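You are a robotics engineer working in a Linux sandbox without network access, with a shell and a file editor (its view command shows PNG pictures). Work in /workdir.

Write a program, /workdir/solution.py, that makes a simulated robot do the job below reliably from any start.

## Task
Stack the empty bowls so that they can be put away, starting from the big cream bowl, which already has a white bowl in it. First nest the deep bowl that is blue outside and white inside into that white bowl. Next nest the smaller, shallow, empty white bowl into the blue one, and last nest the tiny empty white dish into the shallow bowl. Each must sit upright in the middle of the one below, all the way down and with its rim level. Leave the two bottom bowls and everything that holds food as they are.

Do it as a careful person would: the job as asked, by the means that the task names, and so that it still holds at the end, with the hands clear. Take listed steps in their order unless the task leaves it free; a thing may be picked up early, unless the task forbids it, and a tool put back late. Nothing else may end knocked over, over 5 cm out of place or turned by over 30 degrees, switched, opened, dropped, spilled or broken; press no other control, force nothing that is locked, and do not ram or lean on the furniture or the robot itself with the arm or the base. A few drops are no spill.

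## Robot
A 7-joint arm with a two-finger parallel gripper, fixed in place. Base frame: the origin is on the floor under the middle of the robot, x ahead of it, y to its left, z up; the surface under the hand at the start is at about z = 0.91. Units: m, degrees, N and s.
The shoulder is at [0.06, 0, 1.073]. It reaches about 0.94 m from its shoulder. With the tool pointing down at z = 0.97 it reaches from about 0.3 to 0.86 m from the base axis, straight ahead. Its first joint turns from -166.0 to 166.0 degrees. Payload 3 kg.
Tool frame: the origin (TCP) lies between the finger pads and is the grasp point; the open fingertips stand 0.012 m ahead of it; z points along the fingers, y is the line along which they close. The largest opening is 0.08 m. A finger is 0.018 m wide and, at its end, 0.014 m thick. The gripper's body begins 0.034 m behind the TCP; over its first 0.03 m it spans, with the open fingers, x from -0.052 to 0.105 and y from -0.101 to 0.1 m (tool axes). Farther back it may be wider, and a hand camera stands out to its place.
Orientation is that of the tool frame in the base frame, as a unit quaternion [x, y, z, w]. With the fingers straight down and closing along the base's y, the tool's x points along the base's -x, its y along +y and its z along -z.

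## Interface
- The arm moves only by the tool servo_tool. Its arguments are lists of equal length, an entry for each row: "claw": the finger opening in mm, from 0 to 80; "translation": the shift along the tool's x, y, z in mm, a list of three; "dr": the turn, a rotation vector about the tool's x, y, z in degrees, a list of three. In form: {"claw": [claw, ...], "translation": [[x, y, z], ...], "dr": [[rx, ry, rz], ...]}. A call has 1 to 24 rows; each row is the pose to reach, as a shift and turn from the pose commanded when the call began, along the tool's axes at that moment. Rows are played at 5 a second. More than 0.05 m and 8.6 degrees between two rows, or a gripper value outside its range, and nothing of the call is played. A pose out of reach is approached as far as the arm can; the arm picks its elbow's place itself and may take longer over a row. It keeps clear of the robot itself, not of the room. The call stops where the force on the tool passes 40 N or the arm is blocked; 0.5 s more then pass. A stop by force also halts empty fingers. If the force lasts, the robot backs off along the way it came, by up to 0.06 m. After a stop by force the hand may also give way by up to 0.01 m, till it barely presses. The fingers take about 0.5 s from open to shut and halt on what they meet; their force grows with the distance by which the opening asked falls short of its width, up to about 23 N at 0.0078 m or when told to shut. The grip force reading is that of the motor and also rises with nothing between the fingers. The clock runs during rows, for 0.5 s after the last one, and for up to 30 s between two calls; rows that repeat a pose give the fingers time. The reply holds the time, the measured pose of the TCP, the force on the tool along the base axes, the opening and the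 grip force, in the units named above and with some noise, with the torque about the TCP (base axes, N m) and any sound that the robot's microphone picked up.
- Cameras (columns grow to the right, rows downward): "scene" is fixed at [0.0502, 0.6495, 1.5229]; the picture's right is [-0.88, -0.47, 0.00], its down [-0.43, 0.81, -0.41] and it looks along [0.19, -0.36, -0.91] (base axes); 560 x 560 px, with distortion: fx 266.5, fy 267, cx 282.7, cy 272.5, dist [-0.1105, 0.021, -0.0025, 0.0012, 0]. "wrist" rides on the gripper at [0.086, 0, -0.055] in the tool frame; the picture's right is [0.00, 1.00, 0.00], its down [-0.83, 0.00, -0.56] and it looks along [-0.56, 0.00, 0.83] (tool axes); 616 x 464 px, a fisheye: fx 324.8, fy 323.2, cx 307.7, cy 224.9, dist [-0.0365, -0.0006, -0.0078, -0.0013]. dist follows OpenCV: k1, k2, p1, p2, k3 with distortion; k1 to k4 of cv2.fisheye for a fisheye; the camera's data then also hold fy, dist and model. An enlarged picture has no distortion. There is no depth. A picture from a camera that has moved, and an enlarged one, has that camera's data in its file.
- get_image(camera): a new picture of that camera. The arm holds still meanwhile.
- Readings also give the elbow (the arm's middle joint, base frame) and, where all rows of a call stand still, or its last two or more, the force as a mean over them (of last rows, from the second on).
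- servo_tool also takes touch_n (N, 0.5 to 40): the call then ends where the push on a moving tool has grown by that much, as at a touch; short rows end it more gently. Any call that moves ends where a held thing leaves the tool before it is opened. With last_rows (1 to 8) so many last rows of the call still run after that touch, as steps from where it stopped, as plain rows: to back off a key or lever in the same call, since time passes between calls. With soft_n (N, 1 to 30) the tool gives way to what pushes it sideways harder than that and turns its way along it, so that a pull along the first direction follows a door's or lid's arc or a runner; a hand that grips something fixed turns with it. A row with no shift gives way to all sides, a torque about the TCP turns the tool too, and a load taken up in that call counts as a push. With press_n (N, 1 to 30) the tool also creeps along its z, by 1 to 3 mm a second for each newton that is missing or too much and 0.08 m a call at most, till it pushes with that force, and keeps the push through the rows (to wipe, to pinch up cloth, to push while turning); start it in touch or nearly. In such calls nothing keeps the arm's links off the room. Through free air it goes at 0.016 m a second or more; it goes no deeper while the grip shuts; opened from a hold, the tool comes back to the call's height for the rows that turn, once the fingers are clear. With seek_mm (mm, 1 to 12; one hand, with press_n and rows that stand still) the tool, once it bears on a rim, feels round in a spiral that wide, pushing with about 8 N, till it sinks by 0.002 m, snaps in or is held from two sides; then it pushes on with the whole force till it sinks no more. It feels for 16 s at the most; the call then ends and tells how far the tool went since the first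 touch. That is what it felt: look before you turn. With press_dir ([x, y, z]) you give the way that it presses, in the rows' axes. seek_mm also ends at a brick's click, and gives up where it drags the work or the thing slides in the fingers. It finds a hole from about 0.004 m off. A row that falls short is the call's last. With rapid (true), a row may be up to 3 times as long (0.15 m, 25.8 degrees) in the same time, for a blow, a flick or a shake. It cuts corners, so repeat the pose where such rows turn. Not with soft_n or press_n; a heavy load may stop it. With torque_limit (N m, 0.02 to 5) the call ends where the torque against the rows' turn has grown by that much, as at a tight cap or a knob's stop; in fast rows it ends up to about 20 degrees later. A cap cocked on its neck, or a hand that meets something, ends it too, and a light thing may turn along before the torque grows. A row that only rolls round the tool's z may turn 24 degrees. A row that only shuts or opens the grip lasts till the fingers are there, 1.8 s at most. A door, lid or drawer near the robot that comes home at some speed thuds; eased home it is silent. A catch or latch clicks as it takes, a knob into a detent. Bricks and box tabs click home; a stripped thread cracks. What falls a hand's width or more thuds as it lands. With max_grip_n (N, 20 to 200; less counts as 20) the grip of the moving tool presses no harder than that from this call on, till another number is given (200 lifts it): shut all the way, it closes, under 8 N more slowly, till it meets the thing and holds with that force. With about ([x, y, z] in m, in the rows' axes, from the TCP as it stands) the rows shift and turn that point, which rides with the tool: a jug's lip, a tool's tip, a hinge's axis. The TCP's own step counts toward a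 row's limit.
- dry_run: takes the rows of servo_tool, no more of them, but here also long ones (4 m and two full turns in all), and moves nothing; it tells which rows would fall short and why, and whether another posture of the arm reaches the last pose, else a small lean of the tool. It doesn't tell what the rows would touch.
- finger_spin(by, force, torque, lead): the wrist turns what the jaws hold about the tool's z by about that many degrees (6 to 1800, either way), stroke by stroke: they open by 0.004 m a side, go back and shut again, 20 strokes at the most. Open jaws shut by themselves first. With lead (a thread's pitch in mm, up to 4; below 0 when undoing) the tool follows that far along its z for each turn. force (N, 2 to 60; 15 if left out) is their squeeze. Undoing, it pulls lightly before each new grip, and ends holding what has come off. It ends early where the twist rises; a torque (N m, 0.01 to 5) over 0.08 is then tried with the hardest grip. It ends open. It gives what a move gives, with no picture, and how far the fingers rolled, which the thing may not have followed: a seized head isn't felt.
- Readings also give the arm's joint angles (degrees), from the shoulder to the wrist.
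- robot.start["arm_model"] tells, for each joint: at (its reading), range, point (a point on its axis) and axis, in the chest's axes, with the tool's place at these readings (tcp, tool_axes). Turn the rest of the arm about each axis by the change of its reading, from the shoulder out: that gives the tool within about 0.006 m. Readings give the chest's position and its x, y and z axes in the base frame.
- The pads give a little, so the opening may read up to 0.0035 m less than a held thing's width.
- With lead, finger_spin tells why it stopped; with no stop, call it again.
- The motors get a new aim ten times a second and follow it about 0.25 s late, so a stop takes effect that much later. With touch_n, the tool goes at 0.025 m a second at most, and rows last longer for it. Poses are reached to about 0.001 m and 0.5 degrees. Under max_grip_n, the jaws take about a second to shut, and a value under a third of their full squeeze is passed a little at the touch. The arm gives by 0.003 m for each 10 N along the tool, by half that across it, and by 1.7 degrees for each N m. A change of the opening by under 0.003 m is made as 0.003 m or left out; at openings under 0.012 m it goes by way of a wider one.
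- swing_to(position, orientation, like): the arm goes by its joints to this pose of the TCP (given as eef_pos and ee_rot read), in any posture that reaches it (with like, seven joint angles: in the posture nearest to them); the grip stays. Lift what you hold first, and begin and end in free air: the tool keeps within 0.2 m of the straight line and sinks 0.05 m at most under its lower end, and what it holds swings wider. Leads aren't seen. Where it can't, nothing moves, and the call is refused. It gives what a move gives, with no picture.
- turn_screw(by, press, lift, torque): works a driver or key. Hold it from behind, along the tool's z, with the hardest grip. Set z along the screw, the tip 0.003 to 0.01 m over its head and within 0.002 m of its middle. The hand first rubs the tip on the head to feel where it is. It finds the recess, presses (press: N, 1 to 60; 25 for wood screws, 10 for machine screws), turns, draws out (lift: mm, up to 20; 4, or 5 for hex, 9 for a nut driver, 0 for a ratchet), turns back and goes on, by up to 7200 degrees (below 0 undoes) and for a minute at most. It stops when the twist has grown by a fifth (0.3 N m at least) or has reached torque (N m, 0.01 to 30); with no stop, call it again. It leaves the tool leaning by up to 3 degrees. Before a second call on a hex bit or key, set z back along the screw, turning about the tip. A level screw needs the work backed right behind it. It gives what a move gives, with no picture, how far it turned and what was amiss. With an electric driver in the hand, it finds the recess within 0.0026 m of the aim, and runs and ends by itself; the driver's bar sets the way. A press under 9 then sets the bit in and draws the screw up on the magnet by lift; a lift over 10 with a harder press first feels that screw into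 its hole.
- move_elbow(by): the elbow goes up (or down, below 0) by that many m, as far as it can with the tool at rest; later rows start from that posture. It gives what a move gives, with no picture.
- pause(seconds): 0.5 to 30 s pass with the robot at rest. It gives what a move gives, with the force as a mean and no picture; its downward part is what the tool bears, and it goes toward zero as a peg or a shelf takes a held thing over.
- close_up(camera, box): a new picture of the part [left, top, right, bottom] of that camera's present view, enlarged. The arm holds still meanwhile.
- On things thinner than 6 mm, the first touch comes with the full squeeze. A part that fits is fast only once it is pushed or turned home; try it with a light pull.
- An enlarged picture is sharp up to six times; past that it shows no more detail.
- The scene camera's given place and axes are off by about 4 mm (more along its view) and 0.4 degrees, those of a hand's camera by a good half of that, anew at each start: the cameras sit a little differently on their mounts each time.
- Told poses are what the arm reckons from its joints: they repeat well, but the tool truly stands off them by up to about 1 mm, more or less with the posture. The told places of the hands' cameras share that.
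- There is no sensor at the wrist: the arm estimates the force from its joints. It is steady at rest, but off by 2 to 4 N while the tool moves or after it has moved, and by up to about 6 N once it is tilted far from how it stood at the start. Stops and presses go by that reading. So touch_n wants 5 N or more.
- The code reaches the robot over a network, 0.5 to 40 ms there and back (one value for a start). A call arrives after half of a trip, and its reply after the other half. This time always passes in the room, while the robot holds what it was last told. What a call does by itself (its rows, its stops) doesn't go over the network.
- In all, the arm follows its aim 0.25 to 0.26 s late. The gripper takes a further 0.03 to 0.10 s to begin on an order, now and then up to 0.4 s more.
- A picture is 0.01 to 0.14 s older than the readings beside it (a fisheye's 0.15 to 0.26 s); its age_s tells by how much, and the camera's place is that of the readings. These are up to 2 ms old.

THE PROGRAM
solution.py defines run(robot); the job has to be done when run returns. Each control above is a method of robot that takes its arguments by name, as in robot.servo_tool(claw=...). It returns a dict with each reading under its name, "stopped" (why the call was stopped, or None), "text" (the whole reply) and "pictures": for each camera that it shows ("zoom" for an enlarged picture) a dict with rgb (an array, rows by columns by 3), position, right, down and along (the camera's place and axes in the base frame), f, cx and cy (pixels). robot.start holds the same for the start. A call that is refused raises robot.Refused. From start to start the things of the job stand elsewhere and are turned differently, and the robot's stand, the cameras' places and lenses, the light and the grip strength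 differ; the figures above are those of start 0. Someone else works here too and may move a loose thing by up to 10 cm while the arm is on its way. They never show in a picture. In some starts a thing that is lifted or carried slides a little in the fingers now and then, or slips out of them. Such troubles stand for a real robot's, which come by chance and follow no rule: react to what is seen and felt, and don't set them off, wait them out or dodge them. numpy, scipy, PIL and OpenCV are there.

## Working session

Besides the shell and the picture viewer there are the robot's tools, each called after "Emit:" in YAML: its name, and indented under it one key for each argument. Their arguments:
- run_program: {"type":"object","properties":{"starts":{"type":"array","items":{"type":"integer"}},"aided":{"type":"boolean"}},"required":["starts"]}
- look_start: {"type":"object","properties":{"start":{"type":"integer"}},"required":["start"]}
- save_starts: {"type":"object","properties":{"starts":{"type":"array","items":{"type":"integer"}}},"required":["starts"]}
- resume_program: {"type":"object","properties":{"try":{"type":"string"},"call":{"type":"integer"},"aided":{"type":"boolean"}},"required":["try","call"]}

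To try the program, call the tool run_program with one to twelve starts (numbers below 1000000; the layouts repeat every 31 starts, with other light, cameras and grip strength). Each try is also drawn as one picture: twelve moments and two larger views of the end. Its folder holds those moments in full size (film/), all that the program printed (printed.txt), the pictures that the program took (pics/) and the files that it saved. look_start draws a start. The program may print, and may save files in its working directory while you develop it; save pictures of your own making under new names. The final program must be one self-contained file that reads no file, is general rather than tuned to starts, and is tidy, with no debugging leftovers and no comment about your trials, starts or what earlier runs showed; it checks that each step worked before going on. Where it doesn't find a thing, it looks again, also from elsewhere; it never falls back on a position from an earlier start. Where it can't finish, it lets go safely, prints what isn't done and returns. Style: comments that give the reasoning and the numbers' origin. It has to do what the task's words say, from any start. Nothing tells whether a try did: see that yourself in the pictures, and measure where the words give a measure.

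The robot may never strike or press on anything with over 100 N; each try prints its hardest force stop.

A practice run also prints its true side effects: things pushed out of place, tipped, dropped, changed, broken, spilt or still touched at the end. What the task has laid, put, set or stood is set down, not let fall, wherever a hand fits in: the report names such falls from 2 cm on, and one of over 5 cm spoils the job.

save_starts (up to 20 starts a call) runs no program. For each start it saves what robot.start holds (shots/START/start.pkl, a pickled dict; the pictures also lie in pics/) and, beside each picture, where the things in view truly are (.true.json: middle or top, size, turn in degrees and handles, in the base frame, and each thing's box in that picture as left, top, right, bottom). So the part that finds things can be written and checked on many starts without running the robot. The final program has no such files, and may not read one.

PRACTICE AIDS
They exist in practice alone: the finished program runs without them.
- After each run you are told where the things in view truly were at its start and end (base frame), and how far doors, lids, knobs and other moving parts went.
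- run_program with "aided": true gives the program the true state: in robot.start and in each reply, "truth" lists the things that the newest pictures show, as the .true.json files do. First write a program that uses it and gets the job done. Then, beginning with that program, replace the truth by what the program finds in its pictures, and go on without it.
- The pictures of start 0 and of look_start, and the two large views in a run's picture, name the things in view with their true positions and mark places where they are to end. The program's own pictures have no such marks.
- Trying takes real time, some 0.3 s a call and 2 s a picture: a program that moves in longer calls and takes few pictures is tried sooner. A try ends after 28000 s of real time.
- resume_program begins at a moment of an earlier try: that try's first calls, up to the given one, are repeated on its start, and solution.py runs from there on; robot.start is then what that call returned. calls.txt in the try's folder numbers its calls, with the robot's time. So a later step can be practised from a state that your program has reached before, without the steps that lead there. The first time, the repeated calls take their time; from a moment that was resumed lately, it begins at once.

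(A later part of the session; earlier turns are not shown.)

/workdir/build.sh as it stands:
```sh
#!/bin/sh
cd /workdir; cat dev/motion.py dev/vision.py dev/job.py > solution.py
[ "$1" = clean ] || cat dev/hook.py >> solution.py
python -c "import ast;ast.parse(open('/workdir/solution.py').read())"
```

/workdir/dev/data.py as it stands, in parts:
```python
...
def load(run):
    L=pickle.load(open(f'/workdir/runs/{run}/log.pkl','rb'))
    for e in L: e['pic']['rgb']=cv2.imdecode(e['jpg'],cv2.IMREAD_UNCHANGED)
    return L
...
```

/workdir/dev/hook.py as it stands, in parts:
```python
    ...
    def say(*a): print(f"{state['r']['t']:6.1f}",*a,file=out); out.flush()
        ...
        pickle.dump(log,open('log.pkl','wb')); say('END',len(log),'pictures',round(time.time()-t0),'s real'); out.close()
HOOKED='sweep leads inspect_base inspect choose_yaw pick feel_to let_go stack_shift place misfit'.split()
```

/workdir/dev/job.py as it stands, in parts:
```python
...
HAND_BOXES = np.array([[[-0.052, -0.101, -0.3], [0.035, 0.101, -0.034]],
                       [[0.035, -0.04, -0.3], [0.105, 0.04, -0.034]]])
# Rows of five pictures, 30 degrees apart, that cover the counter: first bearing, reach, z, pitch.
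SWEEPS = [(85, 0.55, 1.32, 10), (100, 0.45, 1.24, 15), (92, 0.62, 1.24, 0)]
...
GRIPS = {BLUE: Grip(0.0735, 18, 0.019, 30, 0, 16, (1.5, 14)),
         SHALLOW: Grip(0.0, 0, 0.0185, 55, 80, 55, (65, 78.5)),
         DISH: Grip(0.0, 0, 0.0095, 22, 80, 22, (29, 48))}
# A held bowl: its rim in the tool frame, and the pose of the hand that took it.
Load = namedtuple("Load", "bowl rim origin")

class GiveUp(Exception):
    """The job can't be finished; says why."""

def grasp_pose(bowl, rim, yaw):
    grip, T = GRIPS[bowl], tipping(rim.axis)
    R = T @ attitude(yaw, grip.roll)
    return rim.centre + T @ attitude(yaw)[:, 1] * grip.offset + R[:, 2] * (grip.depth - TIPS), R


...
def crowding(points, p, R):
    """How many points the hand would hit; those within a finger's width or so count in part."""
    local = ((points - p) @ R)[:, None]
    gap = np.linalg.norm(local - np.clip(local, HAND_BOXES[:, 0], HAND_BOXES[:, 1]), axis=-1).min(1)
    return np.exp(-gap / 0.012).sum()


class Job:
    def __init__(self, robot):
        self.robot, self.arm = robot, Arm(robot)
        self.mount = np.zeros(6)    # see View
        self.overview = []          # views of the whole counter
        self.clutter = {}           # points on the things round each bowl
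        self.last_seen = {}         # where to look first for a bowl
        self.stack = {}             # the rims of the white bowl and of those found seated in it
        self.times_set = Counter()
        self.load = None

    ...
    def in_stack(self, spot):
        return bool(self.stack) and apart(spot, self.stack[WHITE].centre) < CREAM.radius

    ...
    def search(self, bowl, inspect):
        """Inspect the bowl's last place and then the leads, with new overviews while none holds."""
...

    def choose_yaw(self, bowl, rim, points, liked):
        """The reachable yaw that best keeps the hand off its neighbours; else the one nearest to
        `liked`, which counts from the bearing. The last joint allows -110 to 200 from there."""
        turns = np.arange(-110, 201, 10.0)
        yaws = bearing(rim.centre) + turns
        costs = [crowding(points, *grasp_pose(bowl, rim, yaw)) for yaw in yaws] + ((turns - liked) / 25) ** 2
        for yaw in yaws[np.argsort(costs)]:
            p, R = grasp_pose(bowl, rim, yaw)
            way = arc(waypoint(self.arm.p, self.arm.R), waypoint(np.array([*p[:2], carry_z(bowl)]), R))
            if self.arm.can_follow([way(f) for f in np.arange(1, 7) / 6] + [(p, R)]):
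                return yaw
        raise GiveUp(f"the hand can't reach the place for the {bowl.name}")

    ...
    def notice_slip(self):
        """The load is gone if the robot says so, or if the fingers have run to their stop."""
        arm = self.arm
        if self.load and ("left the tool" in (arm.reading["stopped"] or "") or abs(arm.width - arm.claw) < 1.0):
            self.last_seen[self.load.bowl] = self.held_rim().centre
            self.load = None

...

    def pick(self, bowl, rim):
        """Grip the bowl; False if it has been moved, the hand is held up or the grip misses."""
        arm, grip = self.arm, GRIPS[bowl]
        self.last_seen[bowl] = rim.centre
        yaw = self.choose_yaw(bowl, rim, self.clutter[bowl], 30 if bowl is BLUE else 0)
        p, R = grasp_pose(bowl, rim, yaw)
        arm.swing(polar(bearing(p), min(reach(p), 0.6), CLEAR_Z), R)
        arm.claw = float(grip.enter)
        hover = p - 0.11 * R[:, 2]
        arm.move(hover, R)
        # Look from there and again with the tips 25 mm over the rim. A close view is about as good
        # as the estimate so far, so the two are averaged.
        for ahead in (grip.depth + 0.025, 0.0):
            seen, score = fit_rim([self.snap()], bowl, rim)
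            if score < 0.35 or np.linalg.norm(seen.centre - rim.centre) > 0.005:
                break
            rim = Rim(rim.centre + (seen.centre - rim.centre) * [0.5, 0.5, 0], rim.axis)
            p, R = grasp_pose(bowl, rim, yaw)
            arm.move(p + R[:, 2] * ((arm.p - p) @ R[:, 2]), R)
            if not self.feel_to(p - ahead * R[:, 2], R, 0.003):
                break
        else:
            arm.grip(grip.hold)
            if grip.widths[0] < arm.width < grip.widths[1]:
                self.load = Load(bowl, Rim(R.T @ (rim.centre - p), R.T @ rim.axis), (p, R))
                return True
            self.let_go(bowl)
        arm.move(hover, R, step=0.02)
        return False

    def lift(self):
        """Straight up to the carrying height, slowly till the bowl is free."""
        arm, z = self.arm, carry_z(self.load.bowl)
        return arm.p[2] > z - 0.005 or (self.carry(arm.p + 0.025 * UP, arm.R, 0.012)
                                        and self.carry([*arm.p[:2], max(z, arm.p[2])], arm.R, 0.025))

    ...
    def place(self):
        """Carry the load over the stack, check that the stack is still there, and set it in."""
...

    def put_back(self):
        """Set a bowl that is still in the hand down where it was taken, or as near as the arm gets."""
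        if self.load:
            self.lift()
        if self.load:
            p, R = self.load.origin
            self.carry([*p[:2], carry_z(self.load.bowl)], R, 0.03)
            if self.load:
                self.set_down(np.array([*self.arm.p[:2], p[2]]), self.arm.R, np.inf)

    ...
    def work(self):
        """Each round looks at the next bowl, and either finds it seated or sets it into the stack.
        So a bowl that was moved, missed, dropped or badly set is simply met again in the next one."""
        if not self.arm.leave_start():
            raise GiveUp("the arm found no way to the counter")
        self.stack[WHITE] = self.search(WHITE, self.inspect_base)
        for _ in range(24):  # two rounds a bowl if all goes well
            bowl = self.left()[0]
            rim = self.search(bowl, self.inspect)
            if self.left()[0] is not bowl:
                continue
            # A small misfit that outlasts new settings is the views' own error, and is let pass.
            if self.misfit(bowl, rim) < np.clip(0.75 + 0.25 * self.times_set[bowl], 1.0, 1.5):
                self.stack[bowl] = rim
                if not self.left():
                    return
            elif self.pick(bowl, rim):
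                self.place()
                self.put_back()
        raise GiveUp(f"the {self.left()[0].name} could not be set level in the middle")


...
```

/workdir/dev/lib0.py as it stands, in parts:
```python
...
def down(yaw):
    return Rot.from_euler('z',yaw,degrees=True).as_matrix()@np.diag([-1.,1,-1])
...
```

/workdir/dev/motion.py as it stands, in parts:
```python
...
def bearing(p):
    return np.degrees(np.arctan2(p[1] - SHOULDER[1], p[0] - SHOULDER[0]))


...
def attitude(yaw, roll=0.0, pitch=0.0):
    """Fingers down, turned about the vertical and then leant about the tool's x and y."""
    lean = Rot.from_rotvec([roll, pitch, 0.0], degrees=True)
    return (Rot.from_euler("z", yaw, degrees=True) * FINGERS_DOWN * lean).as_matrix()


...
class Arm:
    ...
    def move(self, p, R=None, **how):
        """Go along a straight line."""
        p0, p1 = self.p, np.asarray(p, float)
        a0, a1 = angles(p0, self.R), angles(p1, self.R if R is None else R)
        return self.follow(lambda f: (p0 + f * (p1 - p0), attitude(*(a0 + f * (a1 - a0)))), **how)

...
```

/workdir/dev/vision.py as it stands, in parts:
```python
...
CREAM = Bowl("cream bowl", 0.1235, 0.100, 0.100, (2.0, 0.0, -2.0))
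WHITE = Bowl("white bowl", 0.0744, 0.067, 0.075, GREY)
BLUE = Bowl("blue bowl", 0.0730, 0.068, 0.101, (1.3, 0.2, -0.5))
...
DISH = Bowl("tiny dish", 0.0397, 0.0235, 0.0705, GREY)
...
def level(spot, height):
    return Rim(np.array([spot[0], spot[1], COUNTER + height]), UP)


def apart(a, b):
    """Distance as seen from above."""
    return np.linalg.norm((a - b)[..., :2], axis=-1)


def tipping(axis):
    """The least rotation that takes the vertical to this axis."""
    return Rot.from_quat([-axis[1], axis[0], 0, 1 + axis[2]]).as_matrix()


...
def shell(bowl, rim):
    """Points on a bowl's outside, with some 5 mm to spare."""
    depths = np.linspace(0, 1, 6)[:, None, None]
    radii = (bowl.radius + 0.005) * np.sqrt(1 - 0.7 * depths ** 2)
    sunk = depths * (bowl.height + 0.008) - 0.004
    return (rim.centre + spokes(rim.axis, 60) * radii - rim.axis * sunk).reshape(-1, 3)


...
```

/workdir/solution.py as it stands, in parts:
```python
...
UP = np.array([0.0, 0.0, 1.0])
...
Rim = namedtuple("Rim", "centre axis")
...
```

```bash
cd /workdir && python - <<'E'
import glob
ab={'swing_to':'W','pause':'','get_image':'I','servo_tool':'s','dry_run':'D'}
for d in sorted(glob.glob('runs/033_start*')):
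    L=[l.split() for l in open(d+'/calls.txt')]
    print(d[-4:],''.join(ab[l[3]] for l in L))
E
ls runs/033_start5001/pics | head -70 | tr '\n' ' '
```

```text
5000 WWIWIWIWIWIWIWIWIWIWIWIsIssWIWIWIDWsIssIsssssDsIsssssssWIWIWIWIWIWIDWsIssIsssssDsIssssssssWIWIWIWIWIWIDWsIsssIsssssDsIssssssssWIWIWI
5001 WWIWIWIWIWIWIWIWIWIWIWIsIssWIWIWIDWsIsssIssssWIWIWIDWsIsssIsssssDsIsssssssWIWIWIWIWIWIDWsIssIsssssDsIssssssssWIWIWIWIWIWIDWsIsssIsssssDsIssssssssWIWIWIDWsIsssIsssssDsIssssssssWIWIWI
5002 WWIWIWIWIWIWIWIWIWIWIWIsIssWIWIWIDWsIssIsssssDsIsssssssWIWIWIWIWIWIDWsIssIssssWIWIWIDWsIssIsssssDsIssssssssWIWIWIWIWIWIDWsIsssIsssssDsIssssssssWIWIWI
5003 WWIWIWIWIWIWIWIWIWIWIWIsIssWIWIWIDWsIssIsssssDsIsssssssWIWIWIWIWIWIDWsIssIsssssDsIssssssssWIWIWIWIWIWIDWsIsssIsssssDsIssssssssWIWIWI
5004 WWIWIWIWIWIWIWIWIWIWIWIsIssWIWIWIDWsIssIsssssDsIsssssssWIWIWIWIWIWIDWsIssIsssssDsIssssssssWIWIWIWIWIWIDWsIsssIsssssDsIssssssssWIWIWI
5005 DDssssssssWIWIWIWIWIWIWIWIWIWIWIsIssWIWIWIDWsIssIsssssDsIssssssssWIWIWIWIWIWIDWsIssIsssssDsIssssssssWIWIWIWIWIWIDWsIsssIsssssDsIssssssssWIWIWI
5006 WWIWIWIWIWIWIWIWIWIWIWIsIssWIWIWIDWsIssIsssssDsIsssssssWIWIWIWIWIWIDWsIssIssssWIWIWIDWsIssIsssssDsIssssssssWIWIWIWIWIWIDWsIsssIsssssDsIssssssssWIWIWI
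5007 WWIWIWIWIWIWIWIWIWIWIWIsIssWIWIWIDWsIssIssssWIWIWIDWsIssIsssssDsIsssssssWIWIWIWIWIWIDWsIssIsssssDsIssssssssWIWIWIWIWIWIDWsIsssIsssssDsIssssssssWIWIWI
5008 WWIWIWIWIWIWIWIWIWIWIWIsIssWIWIWIDWsIssIsssssDsIsssssssWIWIWIWIWIWIDWsIssIsssssDsIssssssssWIWIWIWIWIWIDWsIsssIsssssDsIssssssssWIWIWI
5009 DDssssssssWIWIWIWIWIWIWIWIWIWIWIsIssWIWIWIDWsIssIsssssDsIsssssssWIWIWIWIWIWIDWsIssIsssssDsIssssssssWIWIWIWIWIWIDWsIsssIssssWIWIWIDDDWsIsssIsssssDsIssssssssWIWIWI
5010 WWIWIWIWIWIWIWIWIWIWIWIsIssWIWIWIDWsIssIssssWIWIWIDWsIssIsssssDsIsssssssWIWIWIWIWIWIDWsIssIsssssDsIsssssssssWIWIWIWIWIWIDWsIsssIsssssDsIssssssssWIWIWI
5011 WWIWIWIWIWIWIWIWIWIWIWIsIssWIWIWIDWsIssIsssssDsIsssssssWIWIWIWIWIWIDWsIssIsssssDsIssssssssWIWIWIWIWIWIDWsIsssIsssssDsIssssssssWIWIWI
000_scene.json 000_scene.png 000_wrist.json 000_wrist.png 005_wrist.json 005_wrist.png 008_wrist.json 008_wrist.png 012_wrist.json 012_wrist.png 015_wrist.json 015_wrist.png 019_wrist.json 019_wrist.png 023_wrist.json 023_wrist.png 026_wrist.json 026_wrist.png 030_wrist.json 030_wrist.png 033_wrist.json 033_wrist.png 037_wrist.json 037_wrist.png 041_wrist.json 041_wrist.png 044_wrist.json 044_wrist.png 051_wrist.json 051_wrist.png 054_wrist.json 054_wrist.png 058_wrist.json 058_wrist.png 064_wrist.json 064_wrist.png 070_wrist.json 070_wrist.png 079_wrist.json 079_wrist.png 082_wrist.json 082_wrist.png 085_wrist.json 085_wrist.png 092_wrist.json 092_wrist.png 098_wrist.json 098_wrist.png 109_wrist.json 109_wrist.png 121_wrist.json 121_wrist.png 125_wrist.json 125_wrist.png 128_wrist.json 128_wrist.png 132_wrist.json 132_wrist.png 135_wrist.json 135_wrist.png 138_wrist.json 138_wrist.png 144_wrist.json 144_wrist.png 148_wrist.json 148_wrist.png 160_wrist.json 160_wrist.png 172_wrist.json 172_wrist.png 
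```

```bash
cd /workdir && python - <<'E'
import glob,re,json,numpy as np
def things(layout):
    out={}
    for s in [layout,layout+31]+[x for x in range(1000,1040) if x%31==layout]:
        for f in glob.glob(f'shots/{s}/pics/*scene*.true.json')+glob.glob(f'shots/{s}/pics/*wrist*.true.json'):
            T=json.load(open(f)); T=T if isinstance(T,list) else T.get('things',T)
            for t in T:
                if 'centre' in t and t['centre'][2]>0.9 and 'size' in t and max(t['size'][:2])>0.04:
                    out[(t['name'],round(t['centre'][0],1),round(t['centre'][1],1))]=t
    return list(out.values())
for f in sorted(glob.glob('runs/*/notes.txt')):
    s=int(re.search(r'start(\d+)',f).group(1))
    for l in open(f):
        m=re.search(r'MOVED (\w+) (\[.*?\]) (\[.*?\])',l)
        if m:
            a,b=np.array(eval(m.group(2))),np.array(eval(m.group(3)))
            r={'blue':.075,'sh':.061,'dish':.04,'cream':.125}[m.group(1)]
            g=[(round(1000*(np.hypot(*(np.array(t['centre'])-b)[:2])-r-max(t['size'][:2])/2)),t['name']) for t in things(s%31) if np.hypot(*(np.array(t['centre'])-a)[:2])>0.02 and (m.group(1)=='blue' or t['name']!='cereal bowl')]
            print(f[5:18],m.group(1),round(np.hypot(*(a-b)[:2]),3),sorted(g)[:3])
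E
python - <<'E'
import json
for n in sorted(__import__('glob').glob('/workdir/runs/033_start5009/pics/*wrist.json'))[-15:]:
    d=json.load(open(n)); print(n[-14:],[round(x,3) for x in d['position']])
E
```

```text
014_start8/no sh 0.087 [(61, 'sauce dish'), (161, 'serving bowl'), (197, 'goji berry dish')]
015_start1/no sh 0.075 [(13, 'sauce dish'), (36, 'teaspoon'), (160, 'serving bowl')]
015_start22/n blue 0.057 [(-131, 'cereal bowl'), (37, 'small white bowl'), (148, 'clay pot')]
015_start6/no blue 0.095 [(34, 'sauce dish'), (58, 'small white bowl'), (107, 'serving bowl')]
017_start2/no sh 0.062 [(189, 'serving bowl'), (261, 'sauce dish')]
017_start26/n blue 0.096 [(62, 'small white bowl'), (157, 'oil bottle'), (179, 'sauce dish')]
022_start9/no blue 0.097 [(53, 'small white bowl'), (144, 'sauce dish'), (170, 'serving bowl')]
023_start17/n sh 0.067 [(170, 'serving bowl'), (275, 'sauce dish'), (462, 'soy sauce bottle')]
023_start18/n blue 0.056 [(15, 'serving bowl'), (61, 'sauce dish'), (65, 'cereal bowl')]
031_start2205 blue 0.093 [(34, 'small white bowl'), (92, 'sauce dish'), (153, 'clay pot')]
032_start1022 blue 0.076 [(6, 'small white bowl'), (129, 'sauce dish'), (167, 'clay pot')]
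032_start21/n blue 0.071 [(61, 'serving bowl'), (106, 'small white bowl'), (111, 'cereal bowl')]
032_start25/n blue 0.084 [(60, 'small white bowl'), (87, 'sauce dish'), (91, 'serving bowl')]
032_start28/n blue 0.093 [(10, 'serving bowl'), (44, 'sauce dish'), (60, 'cereal bowl')]
163_wrist.json [0.381, 0.484, 1.264]
167_wrist.json [0.096, 0.503, 1.289]
170_wrist.json [0.152, 0.43, 1.289]
173_wrist.json [0.233, 0.474, 1.289]
178_wrist.json [0.157, 0.523, 1.1]
184_wrist.json [0.156, 0.523, 1.024]
192_wrist.json [0.097, 0.503, 1.289]
195_wrist.json [0.152, 0.43, 1.289]
198_wrist.json [0.233, 0.474, 1.289]
206_wrist.json [0.318, 0.686, 1.1]
211_wrist.json [0.318, 0.686, 1.024]
222_wrist.json [0.38, 0.33, 1.116]
234_wrist.json [0.38, 0.484, 1.264]
237_wrist.json [0.367, 0.268, 1.264]
240_wrist.json [0.185, 0.388, 1.264]
```

```bash
cd /workdir && python - <<'E'
p='dev/job.py'; s=open(p).read()
def rep(a,b):
    global s
    assert s.count(a)==1,(a,s.count(a)); s=s.replace(a,b)
rep('''def grasp_pose(bowl, rim, yaw):
    grip, T = GRIPS[bowl], tipping(rim.axis)
    R = T @ attitude(yaw, grip.roll)
''','''def grasp_pose(bowl, rim, yaw, pitch):
    grip, T = GRIPS[bowl], tipping(rim.axis)
    R = T @ attitude(yaw, grip.roll, pitch)
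''')
rep('''# A held bowl: its rim in the tool frame, and the pose of the hand that took it.
Load = namedtuple("Load", "bowl rim origin")''','''# A held bowl: its rim in the tool frame, and the hand's pose in which to put it back down.
Load = namedtuple("Load", "bowl rim home")''')
rep('''def choose_yaw(self, bowl, rim, points, liked):''','''def choose_yaw(self, bowl, rim, points, liked, pitch=0.0):''')
rep('''costs = [crowding(points, *grasp_pose(bowl, rim, yaw)) for yaw in yaws] + ((turns - liked) / 25) ** 2
        for yaw in yaws[np.argsort(costs)]:
            p, R = grasp_pose(bowl, rim, yaw)''','''costs = [crowding(points, *grasp_pose(bowl, rim, yaw, pitch)) for yaw in yaws] + ((turns - liked) / 25) ** 2
        for yaw in yaws[np.argsort(costs)]:
            p, R = grasp_pose(bowl, rim, yaw, pitch)''')
rep('''def pick(self, bowl, rim):''','''def pick(self, bowl, rim, pitch=0.0):''')
rep('''30 if bowl is BLUE else 0)
        p, R = grasp_pose(bowl, rim, yaw)''','''30 if bowl is BLUE else 0, pitch)
        p, R = grasp_pose(bowl, rim, yaw, pitch)''')
rep('''            p, R = grasp_pose(bowl, rim, yaw)
            arm.move(p + R''','''            p, R = grasp_pose(bowl, rim, yaw, pitch)
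            arm.move(p + R''')
rep('''    def put_back(self):
        """Set a bowl that is still in the hand down where it was taken, or as near as the arm gets."""''','''    def draw_clear(self, bowl, rim):
        """Move the dish a little away from the cream bowl. Leant by 20 degrees the hand fits there,
        with its camera still 2 cm over the counter; but so held, the dish can't go into the stack."""
        away = (rim.centre - self.stack[WHITE].centre) * [1, 1, 0]
        if self.pick(bowl, rim, pitch=-20):
            p, R = self.load.home
            self.load = self.load._replace(home=(p + away * ((HAND_ROOM + 0.01) / np.linalg.norm(away) - 1), R))

    def put_back(self):
        """Set a bowl that is still in the hand down at its home, or as near as the arm gets."""''')
rep('''p, R = self.load.origin''','''p, R = self.load.home''')
rep('''            elif self.pick(bowl, rim):
                self.place()
                self.put_back()
''','''            elif bowl is DISH and CREAM.radius < apart(rim.centre, self.stack[WHITE].centre) < HAND_ROOM:
                self.draw_clear(bowl, rim)
            elif self.pick(bowl, rim):
                self.place()
            self.put_back()
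''')
rep('''# Rows of five pictures''','''# The least distance from the stack's axis at which the upright hand clears the cream bowl (0.125 and
# 0.052) even if the last joint's stop leaves it turned 25 degrees from the best yaw.
HAND_ROOM = 0.195
# Rows of five pictures''')
open(p,'w').write(s)
E
python - <<'E'
import pickle,json,glob,numpy as np
for s in range(0,40):
    try: d=pickle.load(open(f'/workdir/shots/{s}/start.pkl','rb'))
    except Exception as e: print(s,'none'); continue
    T={}
    for f in glob.glob(f'/workdir/shots/{s}/pics/*.true.json'):
        J=json.load(open(f)); J=J if isinstance(J,list) else J.get('things',J)
        for t in J:
            if 'centre' in t: T[t['name']]=np.array(t['centre'])
    if 'sauce dish' in T and 'serving bowl' in T:
        v=T['sauce dish']-T['serving bowl']; print(s,d['eef_pos'],round(np.hypot(*v[:2]),3),round(np.degrees(np.arctan2(v[1],v[0]))))
    else: print(s,d['eef_pos'])
E
```

```text
0 [0.2277, 0.4715, 1.2295] 0.272 61
1 [0.107, 0.4661, 1.204] 0.258 118
2 [0.467, 0.2097, 1.3018] 0.225 18
3 [-0.0259, 0.4844, 1.2337]
4 [-0.1962, 0.3605, 1.2731]
5 [0.3451, 0.187, 1.2403] 0.272 116
6 [0.2612, 0.3762, 1.2676] 0.256 123
7 [-0.1236, 0.3689, 1.1782]
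8 [0.222, 0.4015, 1.268]
9 [-0.0864, 0.4012, 1.2487]
10 [-0.1677, 0.4664, 1.1781]
11 [0.3146, 0.2707, 1.2496] 0.238 105
12 [0.4049, 0.2676, 1.2336] 0.282 111
13 [0.2953, 0.4236, 1.2628] 0.255 104
14 [0.373, 0.3567, 1.2188] 0.27 114
15 [-0.1652, 0.3377, 1.2107]
16 [-0.171, 0.3731, 1.2236]
17 [0.2172, 0.3789, 1.2293] 0.204 52
18 [0.2512, 0.4148, 1.2017] 0.254 119
19 [0.1276, 0.4102, 1.2112] 0.242 112
20 [0.1889, 0.5131, 1.224] 0.239 110
21 [0.0588, 0.4435, 1.2183] 0.287 102
22 [0.3221, 0.3243, 1.227] 0.236 55
23 [0.3985, 0.1005, 1.214] 0.276 68
24 [0.3168, 0.3891, 1.2792] 0.289 106
25 [0.0188, 0.3849, 1.2575] 0.227 108
26 [0.5377, 0.0131, 1.2678]
27 [-0.1665, 0.5344, 1.2763]
28 [0.2017, 0.3853, 1.2854] 0.246 110
29 [0.5048, 0.0413, 1.3076] 0.278 58
30 [0.0436, 0.4145, 1.252] 0.291 106
31 [0.2698, 0.3321, 1.266] 0.273 62
32 [-0.0426, 0.4831, 1.2127]
33 [0.3552, 0.3978, 1.25]
34 [0.4377, 0.3296, 1.2333] 0.221 117
35 [0.1934, 0.364, 1.2476] 0.222 125
36 [0.1231, 0.4258, 1.2283] 0.272 116
37 [0.1676, 0.4553, 1.2724] 0.256 123
38 [0.3637, 0.2431, 1.2839] 0.245 57
39 [0.4695, 0.2842, 1.2912] 0.278 62
```

```bash
cd /workdir && cat > dev/inject.py <<'E'


# ---- development: injected faults ----
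SCEN={(0.3146,0.2707):dict(hem=0.172),(0.2172,0.3789):dict(hem=0.170),(0.2512,0.4148):dict(hem=0.180,off={'shallow bowl':(0.011,0)}),
      (0.2277,0.4715):dict(off={'blue bowl':(0,0.013)},shift={'shallow bowl':(0.05,-0.05)}),
      (0.107,0.4661):dict(shift={'blue bowl':(-0.06,0.06)},droplift={'shallow bowl','tiny dish'}),
      (0.467,0.2097):dict(giveup='shallow bowl'),
      (-0.0259,0.4844):dict(dropstack={'blue bowl'},shift={'tiny dish':(0.07,0.06)}),
      (0.3451,0.187):dict(dropmid={'blue bowl'},off={'tiny dish':(0.014,0)}),
      (0.2612,0.3762):dict(dropstack={'shallow bowl','tiny dish'}),
      (0.222,0.4015):dict(off={'blue bowl':(0.016,0)},dropmid={'shallow bowl'}),
      (0.3221,0.3243):dict(off={'blue bowl':(0,-0.02)},dropmid={'tiny dish'}),
      }
def INJECT(say,known):
    S={}
    def scen(job):
        if not S:
            k=min(SCEN,key=lambda k:np.hypot(*(np.array(k)-job.robot.start['eef_pos'][:2])))
            S.update(SCEN[k],ok=1); say('INJ scenario',S)
        return S
    def drop(job):
        arm=job.arm; b=job.load.bowl; say('INJ drop',b.name,arm.p.tolist())
        arm.grip(30 if b is BLUE else GRIPS[b].leave-12); 
        if b is not BLUE: arm.move(arm.p+0.02*UP)
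        arm.grip(GRIPS[b].hold)
    _inspect,_place,_set,_carry,_choose=Job.inspect,Job.place,Job.set_down,Job.carry,Job.choose_yaw
    def inspect(job,bowl,spot):
        r=_inspect(job,bowl,spot); s=scen(job)
        if r and bowl is DISH and 'hem' in s:
            d=s.pop('hem'); away=(r.centre-job.stack[WHITE].centre)*[1,1,0]; move=away*(d/np.linalg.norm(away)-1)
            Job.choose_yaw=lambda j,b,rim,*a:_choose(j,b,Rim(rim.centre+move,rim.axis),*a)
            ok=job.pick(bowl,r,-20); Job.choose_yaw=_choose
            if ok:
                p,R=job.load.home; job.load=job.load._replace(home=(p+move,R)); job.put_back(); say('INJ hemmed',d)
            else: s['hem']=d
            return inspect(job,bowl,r.centre+move)
        return r
    def place(job):
        s=scen(job); n=job.load.bowl.name
        if n in s.get('shift',{}):
            v=np.array([*s['shift'].pop(n),0]); job.stack={b:Rim(r.centre+v,r.axis) for b,r in job.stack.items()}; say('INJ shift',n,v)
        if n in s.get('droplift',()):
            s['droplift'].discard(n); job.arm.move(job.arm.p+0.02*UP,step=0.012); drop(job)
        if n in s.get('dropmid',()):
            s['dropmid'].discard(n); job.lift()
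            if job.load: drop(job)
            job.notice_slip()
            if not job.load: return
        if n==s.get('giveup'):
            job.lift(); job.arm.move(job.arm.p+[0.05,-0.08,0]); say('INJ giveup'); raise GiveUp('of a test')
        return _place(job)
    def set_down(job,p,R,slack):
        s=scen(job); n=job.load.bowl.name
        if job.in_stack(p):
            if n in s.get('off',{}):
                v=s['off'].pop(n); p=p+R@[*v,0]*[1,1,0]; say('INJ off',n,v); slack=0.05
            if n in s.get('dropstack',()):
                s['dropstack'].discard(n); job.arm.move(job.arm.p-0.03*UP,step=0.015); drop(job)
        return _set(job,p,R,slack)
    Job.inspect,Job.place,Job.set_down=inspect,place,set_down
E
sed -i "s/HOOKED='sweep/HOOKED='draw_clear put_back sweep/" dev/hook.py
./build.sh && cat dev/inject.py >> solution.py && awk 'length>120' dev/job.py
```

```text
(no output)
```

Emit:
run_program:
  starts: [11]
  aided: true

```text
start 11: the program ran to its end; ended at 444 s after 289 calls; force stops 0; side effects: none; picture: runs/034_start11/film.png
truly, at the start (base frame, m): cereal bowl middle [0.023, 0.561, 0.944], turned -15.0 degrees; rice bowl top [0.346, 0.417, 0.926], turned -45.0 degrees; small white bowl middle [0.135, 0.746, 0.931], turned -45.0 degrees; rice bowl top [0.023, 0.561, 0.918], turned -15.0 degrees; sauce dish middle [0.285, 0.647, 0.923], turned -79.0 degrees; white bowl top [0.135, 0.746, 0.916], turned -45.0 degrees; lid middle [0.557, 0.362, 1.093], turned -45.0 degrees; serving bowl middle [0.346, 0.417, 0.96], turned -45.0 degrees; cereal bowl middle [0.346, 0.417, 0.952], turned -45.0 degrees; soy sauce bottle middle [0.557, 0.362, 1.004], turned -45.0 degrees
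truly, at the end (base frame, m): cereal bowl middle [0.349, 0.415, 0.977], turned -55.0 degrees; rice bowl top [0.347, 0.417, 0.926], turned -45.0 degrees; small white bowl middle [0.349, 0.415, 0.971], turned -76.0 degrees; rice bowl top [0.349, 0.415, 0.951], turned -55.0 degrees; sauce dish middle [0.351, 0.414, 0.969], turned 164.0 degrees; white bowl top [0.349, 0.415, 0.957], turned -76.0 degrees; serving bowl middle [0.346, 0.417, 0.96], turned -45.0 degrees; cereal bowl middle [0.347, 0.417, 0.952], turned -45.0 degrees; lid middle [0.557, 0.362, 1.093], turned -45.0 degrees; soy sauce bottle middle [0.557, 0.362, 1.004], turned -45.0 degrees; goji berry dish middle [0.4, 0.718, 0.928], turned -45.0 degrees; dial middle [0.651, 0.41, 0.958], turned to 0.0 degrees (shut 0.0, open 355.0); kitchen timer middle [0.651, 0.41, 0.927], turned -35.0 degrees
truly, parts that move: dial turns from 0 (shut) to 355 (open) degrees: 0 at the start, 0 to 0 on the way, 0 at the end; kitchen scale tare button slides from 0 (shut) to 2 (open) mm: -0 at the start, -0 to -0 on the way, -0 at the end; front right burner knob turns from 0 (shut) to 270 (open) degrees: 180 at the start, 180 to 180 on the way, 180 at the end
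Done: all three bowls are nested.
```

```bash
cd /workdir && grep -v -E "sight|^ *[0-9.]+ +fit" runs/034_start11/notes.txt | awk '$1>180' | cut -c1-190
```

```text
 181.2 #31 choose_yaw sh Rim([0.349, 0.415, 0.99],0.0) .. 19.88 -> 75.15 
 187.8 #32 stack_shift sh -> [0.0, 0.0, 0.0] held [0.3489, 0.4155, 1.0768] tilt 0.4 err [-0.1, 0.4, 0.8] true tilt 0 w 72.2
 193.1 stop [0.3488, 0.4153, 0.9847] [-0.5, -1.7, -0.3] w 0.0722 stopped in row 13: the force on the tool changed by as much 
 193.1 #32 feel_to [0.349, 0.415, 0.979] .. 0.01 -> True w 72.2 tcp [0.3488, 0.4153, 0.9847]
 199.6 #32 let_go sh -> None w 53.9 tcp [0.3484, 0.4137, 1.0359]
 199.6 #32 place -> None 
 199.6 #32 put_back -> None 
 216.9 #35 misfit blue Rim([0.349, 0.415, 1.011],0.8) -> 0.59 
 216.9 #35 inspect sh [0.349, 0.415, 0.99] -> Rim([0.349, 0.414, 0.99],0.9) [0.3491, 0.4144, 0.9901] tilt 0.9 err [0.3, -0.8, 0.1] true tilt 0
 216.9 #35 misfit sh Rim([0.349, 0.414, 0.99],0.9) -> 0.27 
 216.9 #35 put_back -> None 
 216.9 #35 leads dish -> [[0.284, 0.643, 0.938],[0.287, 0.642, 0.937],[0.288, 0.642, 0.937],[0.335, -0.195, 0.934]] 
 228.4 #38 inspect dish [0.284, 0.643, 0.938] -> Rim([0.286, 0.645, 0.934],0.0) [0.2856, 0.6453, 0.9335] tilt 0.0 err [0.6, -1.7, -0.5] true tilt 0
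 228.4 #38 choose_yaw dish Rim([0.302, 0.583, 0.934],0.0) .. 0 -20 -> 247.43 
 235.9 SHORT [0.292, 0.6547, 1.0735]
 238.0 SHORT [0.2919, 0.6545, 1.0728]
 245.9 #39 feel_to [0.29, 0.657, 0.968] .. 0.00 -> True w 22.0 tcp [0.291, 0.6574, 0.9688]
 251.3 #40 feel_to [0.285, 0.646, 0.936] .. 0.00 -> True w 22.0 tcp [0.2851, 0.6458, 0.9364]
 256.8 #40 pick dish Rim([0.286, 0.645, 0.934],0.0) -20 -> True w 36.0 tcp [0.2851, 0.6458, 0.9362]
 268.5 stop [0.3016, 0.5836, 0.9367] [1.6, -1.4, -0.4] w 0.0365 stopped in row 12: the force on the tool changed by as much 
 268.5 #40 feel_to [0.301, 0.584, 0.931] .. 0.01 -> True w 36.5 tcp [0.3016, 0.5836, 0.9367]
 275.5 #40 let_go dish -> None w 20.9 tcp [0.3085, 0.599, 0.9851]
 275.5 #40 put_back -> None 
 275.5 INJ hemmed 0.172
 291.3 #43 inspect dish [0.302, 0.583, 0.934] -> Rim([0.303, 0.582, 0.934],0.0) [0.3027, 0.5819, 0.9335] tilt 0.0 err [0.7, -0.1, -0.5] true tilt 0
 291.3 #43 misfit dish Rim([0.303, 0.582, 0.934],0.0) -> 34.76 
 291.3 #43 choose_yaw dish Rim([0.303, 0.582, 0.934],0.0) .. 0 -20 -> -42.64 
 306.4 #44 feel_to [0.294, 0.59, 0.968] .. 0.00 -> True w 22.0 tcp [0.293, 0.5901, 0.9681]
 311.8 #45 feel_to [0.303, 0.582, 0.936] .. 0.00 -> True w 22.0 tcp [0.3035, 0.5818, 0.9361]
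 317.3 #45 pick dish Rim([0.303, 0.582, 0.934],0.0) -> True w 35.7 tcp [0.3031, 0.5821, 0.9361]
 317.3 #45 draw_clear dish Rim([0.303, 0.582, 0.934],0.0) -> None 
 328.6 stop [0.2931, 0.616, 0.937] [2.8, 0.1, -1.3] w 0.0362 stopped in row 12: the force on the tool changed by as much 
 328.6 #45 feel_to [0.294, 0.616, 0.931] .. 0.01 -> True w 36.2 tcp [0.2931, 0.616, 0.937]
 335.1 #45 let_go dish -> None w 22.3 tcp [0.2806, 0.6271, 0.9853]
 335.1 #45 put_back -> None 
 349.1 #48 inspect dish [0.295, 0.615, 0.934] -> Rim([0.293, 0.615, 0.934],0.0) [0.293, 0.6145, 0.9335] tilt 0.0 err [1.0, -1.5, -0.5] true tilt 0
 349.1 #48 misfit dish Rim([0.293, 0.615, 0.934],0.0) -> 41.55 
 349.1 #48 choose_yaw dish Rim([0.293, 0.615, 0.934],0.0) .. 0 0.00 -> 39.23 
 362.0 stop [0.2933, 0.6155, 0.9747] [0.8, -0.9, -0.2] w 0.0223 stopped in row 10: the force on the tool changed by as much 
 363.2 stop [0.2928, 0.615, 0.9746] [0.5, -0.5, 1.3] w 0.0223 stopped in row 3: the force on the tool changed by as much a
 363.2 #49 feel_to [0.293, 0.615, 0.97] .. 0.00 -> False w 22.3 tcp [0.2928, 0.615, 0.9746]
 365.4 #49 pick dish Rim([0.293, 0.615, 0.934],0.0) -> False w 22.3 tcp [0.2936, 0.614, 1.0458]
 365.4 #49 put_back -> None 
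 377.0 #52 inspect dish [0.293, 0.615, 0.934] -> Rim([0.293, 0.615, 0.934],0.0) [0.293, 0.6145, 0.9335] tilt 0.0 err [1.0, -1.5, -0.5] true tilt 0
 377.0 #52 misfit dish Rim([0.293, 0.615, 0.934],0.0) -> 41.56 
 377.0 #52 choose_yaw dish Rim([0.293, 0.615, 0.934],0.0) .. 0 0.00 -> 249.24 
 393.2 #53 feel_to [0.293, 0.615, 0.97] .. 0.00 -> True w 22.3 tcp [0.2925, 0.6146, 0.9706]
 398.6 #54 feel_to [0.292, 0.615, 0.936] .. 0.00 -> True w 22.3 tcp [0.2919, 0.615, 0.9363]
 404.2 #54 pick dish Rim([0.293, 0.615, 0.934],0.0) -> True w 36.0 tcp [0.2926, 0.6149, 0.9364]
 408.3 #54 choose_yaw dish Rim([0.349, 0.414, 0.98],0.0) .. 90.00 -> 145.10 
 414.5 #55 stack_shift dish -> [0.0, 0.0, 0.0] held [0.3484, 0.4145, 1.0594] tilt 0.4 err [-1.5, 0.6, 0.4] true tilt 0 w 36.5
 419.5 stop [0.3493, 0.4145, 0.9831] [-0.8, -0.9, 1.2] w 0.0365 stopped in row 12: the force on the tool changed by as much 
 419.5 #55 feel_to [0.349, 0.414, 0.978] .. 0.01 -> True w 36.5 tcp [0.3493, 0.4145, 0.9831]
 425.9 #55 let_go dish -> None w 23.5 tcp [0.3486, 0.4151, 1.0347]
 425.9 #55 place -> None 
 425.9 #55 put_back -> None 
 443.7 #58 misfit blue Rim([0.349, 0.415, 1.011],0.6) -> 0.59 
 443.7 #58 misfit sh Rim([0.349, 0.414, 0.99],0.9) -> 0.27 
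 443.7 #58 inspect dish [0.349, 0.414, 0.98] -> Rim([0.351, 0.414, 0.981],1.2) [0.3508, 0.4135, 0.9805] tilt 1.2 err [-0.0, -0.6, 0.5] true tilt 0
 443.7 #58 misfit dish Rim([0.351, 0.414, 0.981],1.2) -> 0.43 
 443.7 #58 put_back -> None 
 443.7 FINAL ('blue', [2.0, -2.0, 25.0], 0) ('sh', [0.0, 0.0, -6.0], 0) ('dish', [2.0, -1.0, -2.0], 0)
 443.7 END 58 pictures 821 s real
```

```bash
cd /workdir && ./build.sh clean && cat > dev/yawtest.py <<'E'
import sys; sys.path.insert(0,'/workdir')
import numpy as np, solution as S
def gap(points,p,R):
    local=((points-p)@R)[:,None]
    return np.linalg.norm(local-np.clip(local,S.HAND_BOXES[:,0],S.HAND_BOXES[:,1]),axis=-1).min(1)
c=np.array([0.346,0.417,0])
cream=S.shell(S.CREAM,S.level(c,0.1))
true=S.shell(S.CREAM._replace(radius=0.120,height=0.092),S.level(c,0.096))
turns=np.arange(-110,201,10.)
for bowl,liked,ds,dirs in ((S.DISH,0,(0.17,0.18,0.19,0.195,0.205,0.22,0.235,0.25,0.27),range(30,141,10)),(S.SHALLOW,0,(0.19,0.2,0.22,0.25),range(30,141,10)),(S.BLUE,30,(0.205,0.22,0.25,0.28),range(120,200,10))):
  for name,w,rep in (('old',25,4),('w50',50,4),('w50x8',50,8),('w40x12',40,12)):
    row=[]
    for d in ds:
        g=[]
        for a in dirs:
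            rim=S.level(c+d*np.array([np.cos(np.radians(a)),np.sin(np.radians(a)),0]),bowl.height)
            pitch=-20 if bowl is S.DISH and d<S.HAND_ROOM else 0
            P=[S.grasp_pose(bowl,rim,S.bearing(rim.centre)+t,pitch) for t in turns]
            cost=[rep*S.crowding(cream,*x) for x in P]+((turns-liked)/w)**2
            g.append(gap(true,*P[np.argmin(cost)]).min())
        row.append(round(1000*min(g)))
    print(bowl.name,name,dict(zip(ds,row)))
E
python dev/yawtest.py
```

```text
tiny dish old {0.17: 0, 0.18: 0, 0.19: 0, 0.195: 0, 0.205: 0, 0.22: 0, 0.235: 13, 0.25: 27, 0.27: 39}
tiny dish w50 {0.17: 0, 0.18: 9, 0.19: 17, 0.195: 4, 0.205: 12, 0.22: 24, 0.235: 24, 0.25: 27, 0.27: 46}
tiny dish w50x8 {0.17: 0, 0.18: 9, 0.19: 17, 0.195: 4, 0.205: 12, 0.22: 24, 0.235: 36, 0.25: 27, 0.27: 46}
tiny dish w40x12 {0.17: 0, 0.18: 9, 0.19: 17, 0.195: 4, 0.205: 12, 0.22: 24, 0.235: 36, 0.25: 27, 0.27: 46}
shallow bowl old {0.19: 0, 0.2: 0, 0.22: 0, 0.25: 27}
shallow bowl w50 {0.19: 0, 0.2: 8, 0.22: 24, 0.25: 27}
shallow bowl w50x8 {0.19: 0, 0.2: 8, 0.22: 24, 0.25: 27}
shallow bowl w40x12 {0.19: 0, 0.2: 8, 0.22: 24, 0.25: 27}
blue bowl old {0.205: 51, 0.22: 59, 0.25: 67, 0.28: 73}
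blue bowl w50 {0.205: 53, 0.22: 64, 0.25: 81, 0.28: 85}
blue bowl w50x8 {0.205: 56, 0.22: 66, 0.25: 81, 0.28: 91}
blue bowl w40x12 {0.205: 56, 0.22: 66, 0.25: 81, 0.28: 91}
```

```bash
cd /workdir && python - <<'E'
p='dev/job.py'; s=open(p).read()
def rep(a,b):
    global s
    assert s.count(a)==1,(a,s.count(a)); s=s.replace(a,b)
rep('''((turns - liked) / 25) ** 2
''','''((turns - liked) / 50) ** 2
        for spot, yaw in self.failed_picks:  # something unseen may be in the way; weighed as a hit
            costs += 50 * (apart(spot, rim.centre) < 0.02) * (np.abs((yaws - yaw + 180) % 360 - 180) < 25)
''')
rep('''        self.times_set = Counter()
''','''        self.failed_picks = []      # the place and the yaw of each
        self.times_set = Counter()
''')
rep('''        arm.move(hover, R, step=0.02)
        return False''','''        self.failed_picks.append((rim.centre, yaw))
        arm.move(hover, R, step=0.02)
        return False''')
open(p,'w').write(s)
E
./build.sh && cat dev/inject.py >> solution.py && awk 'length>120' dev/job.py
```

```text
(no output)
```

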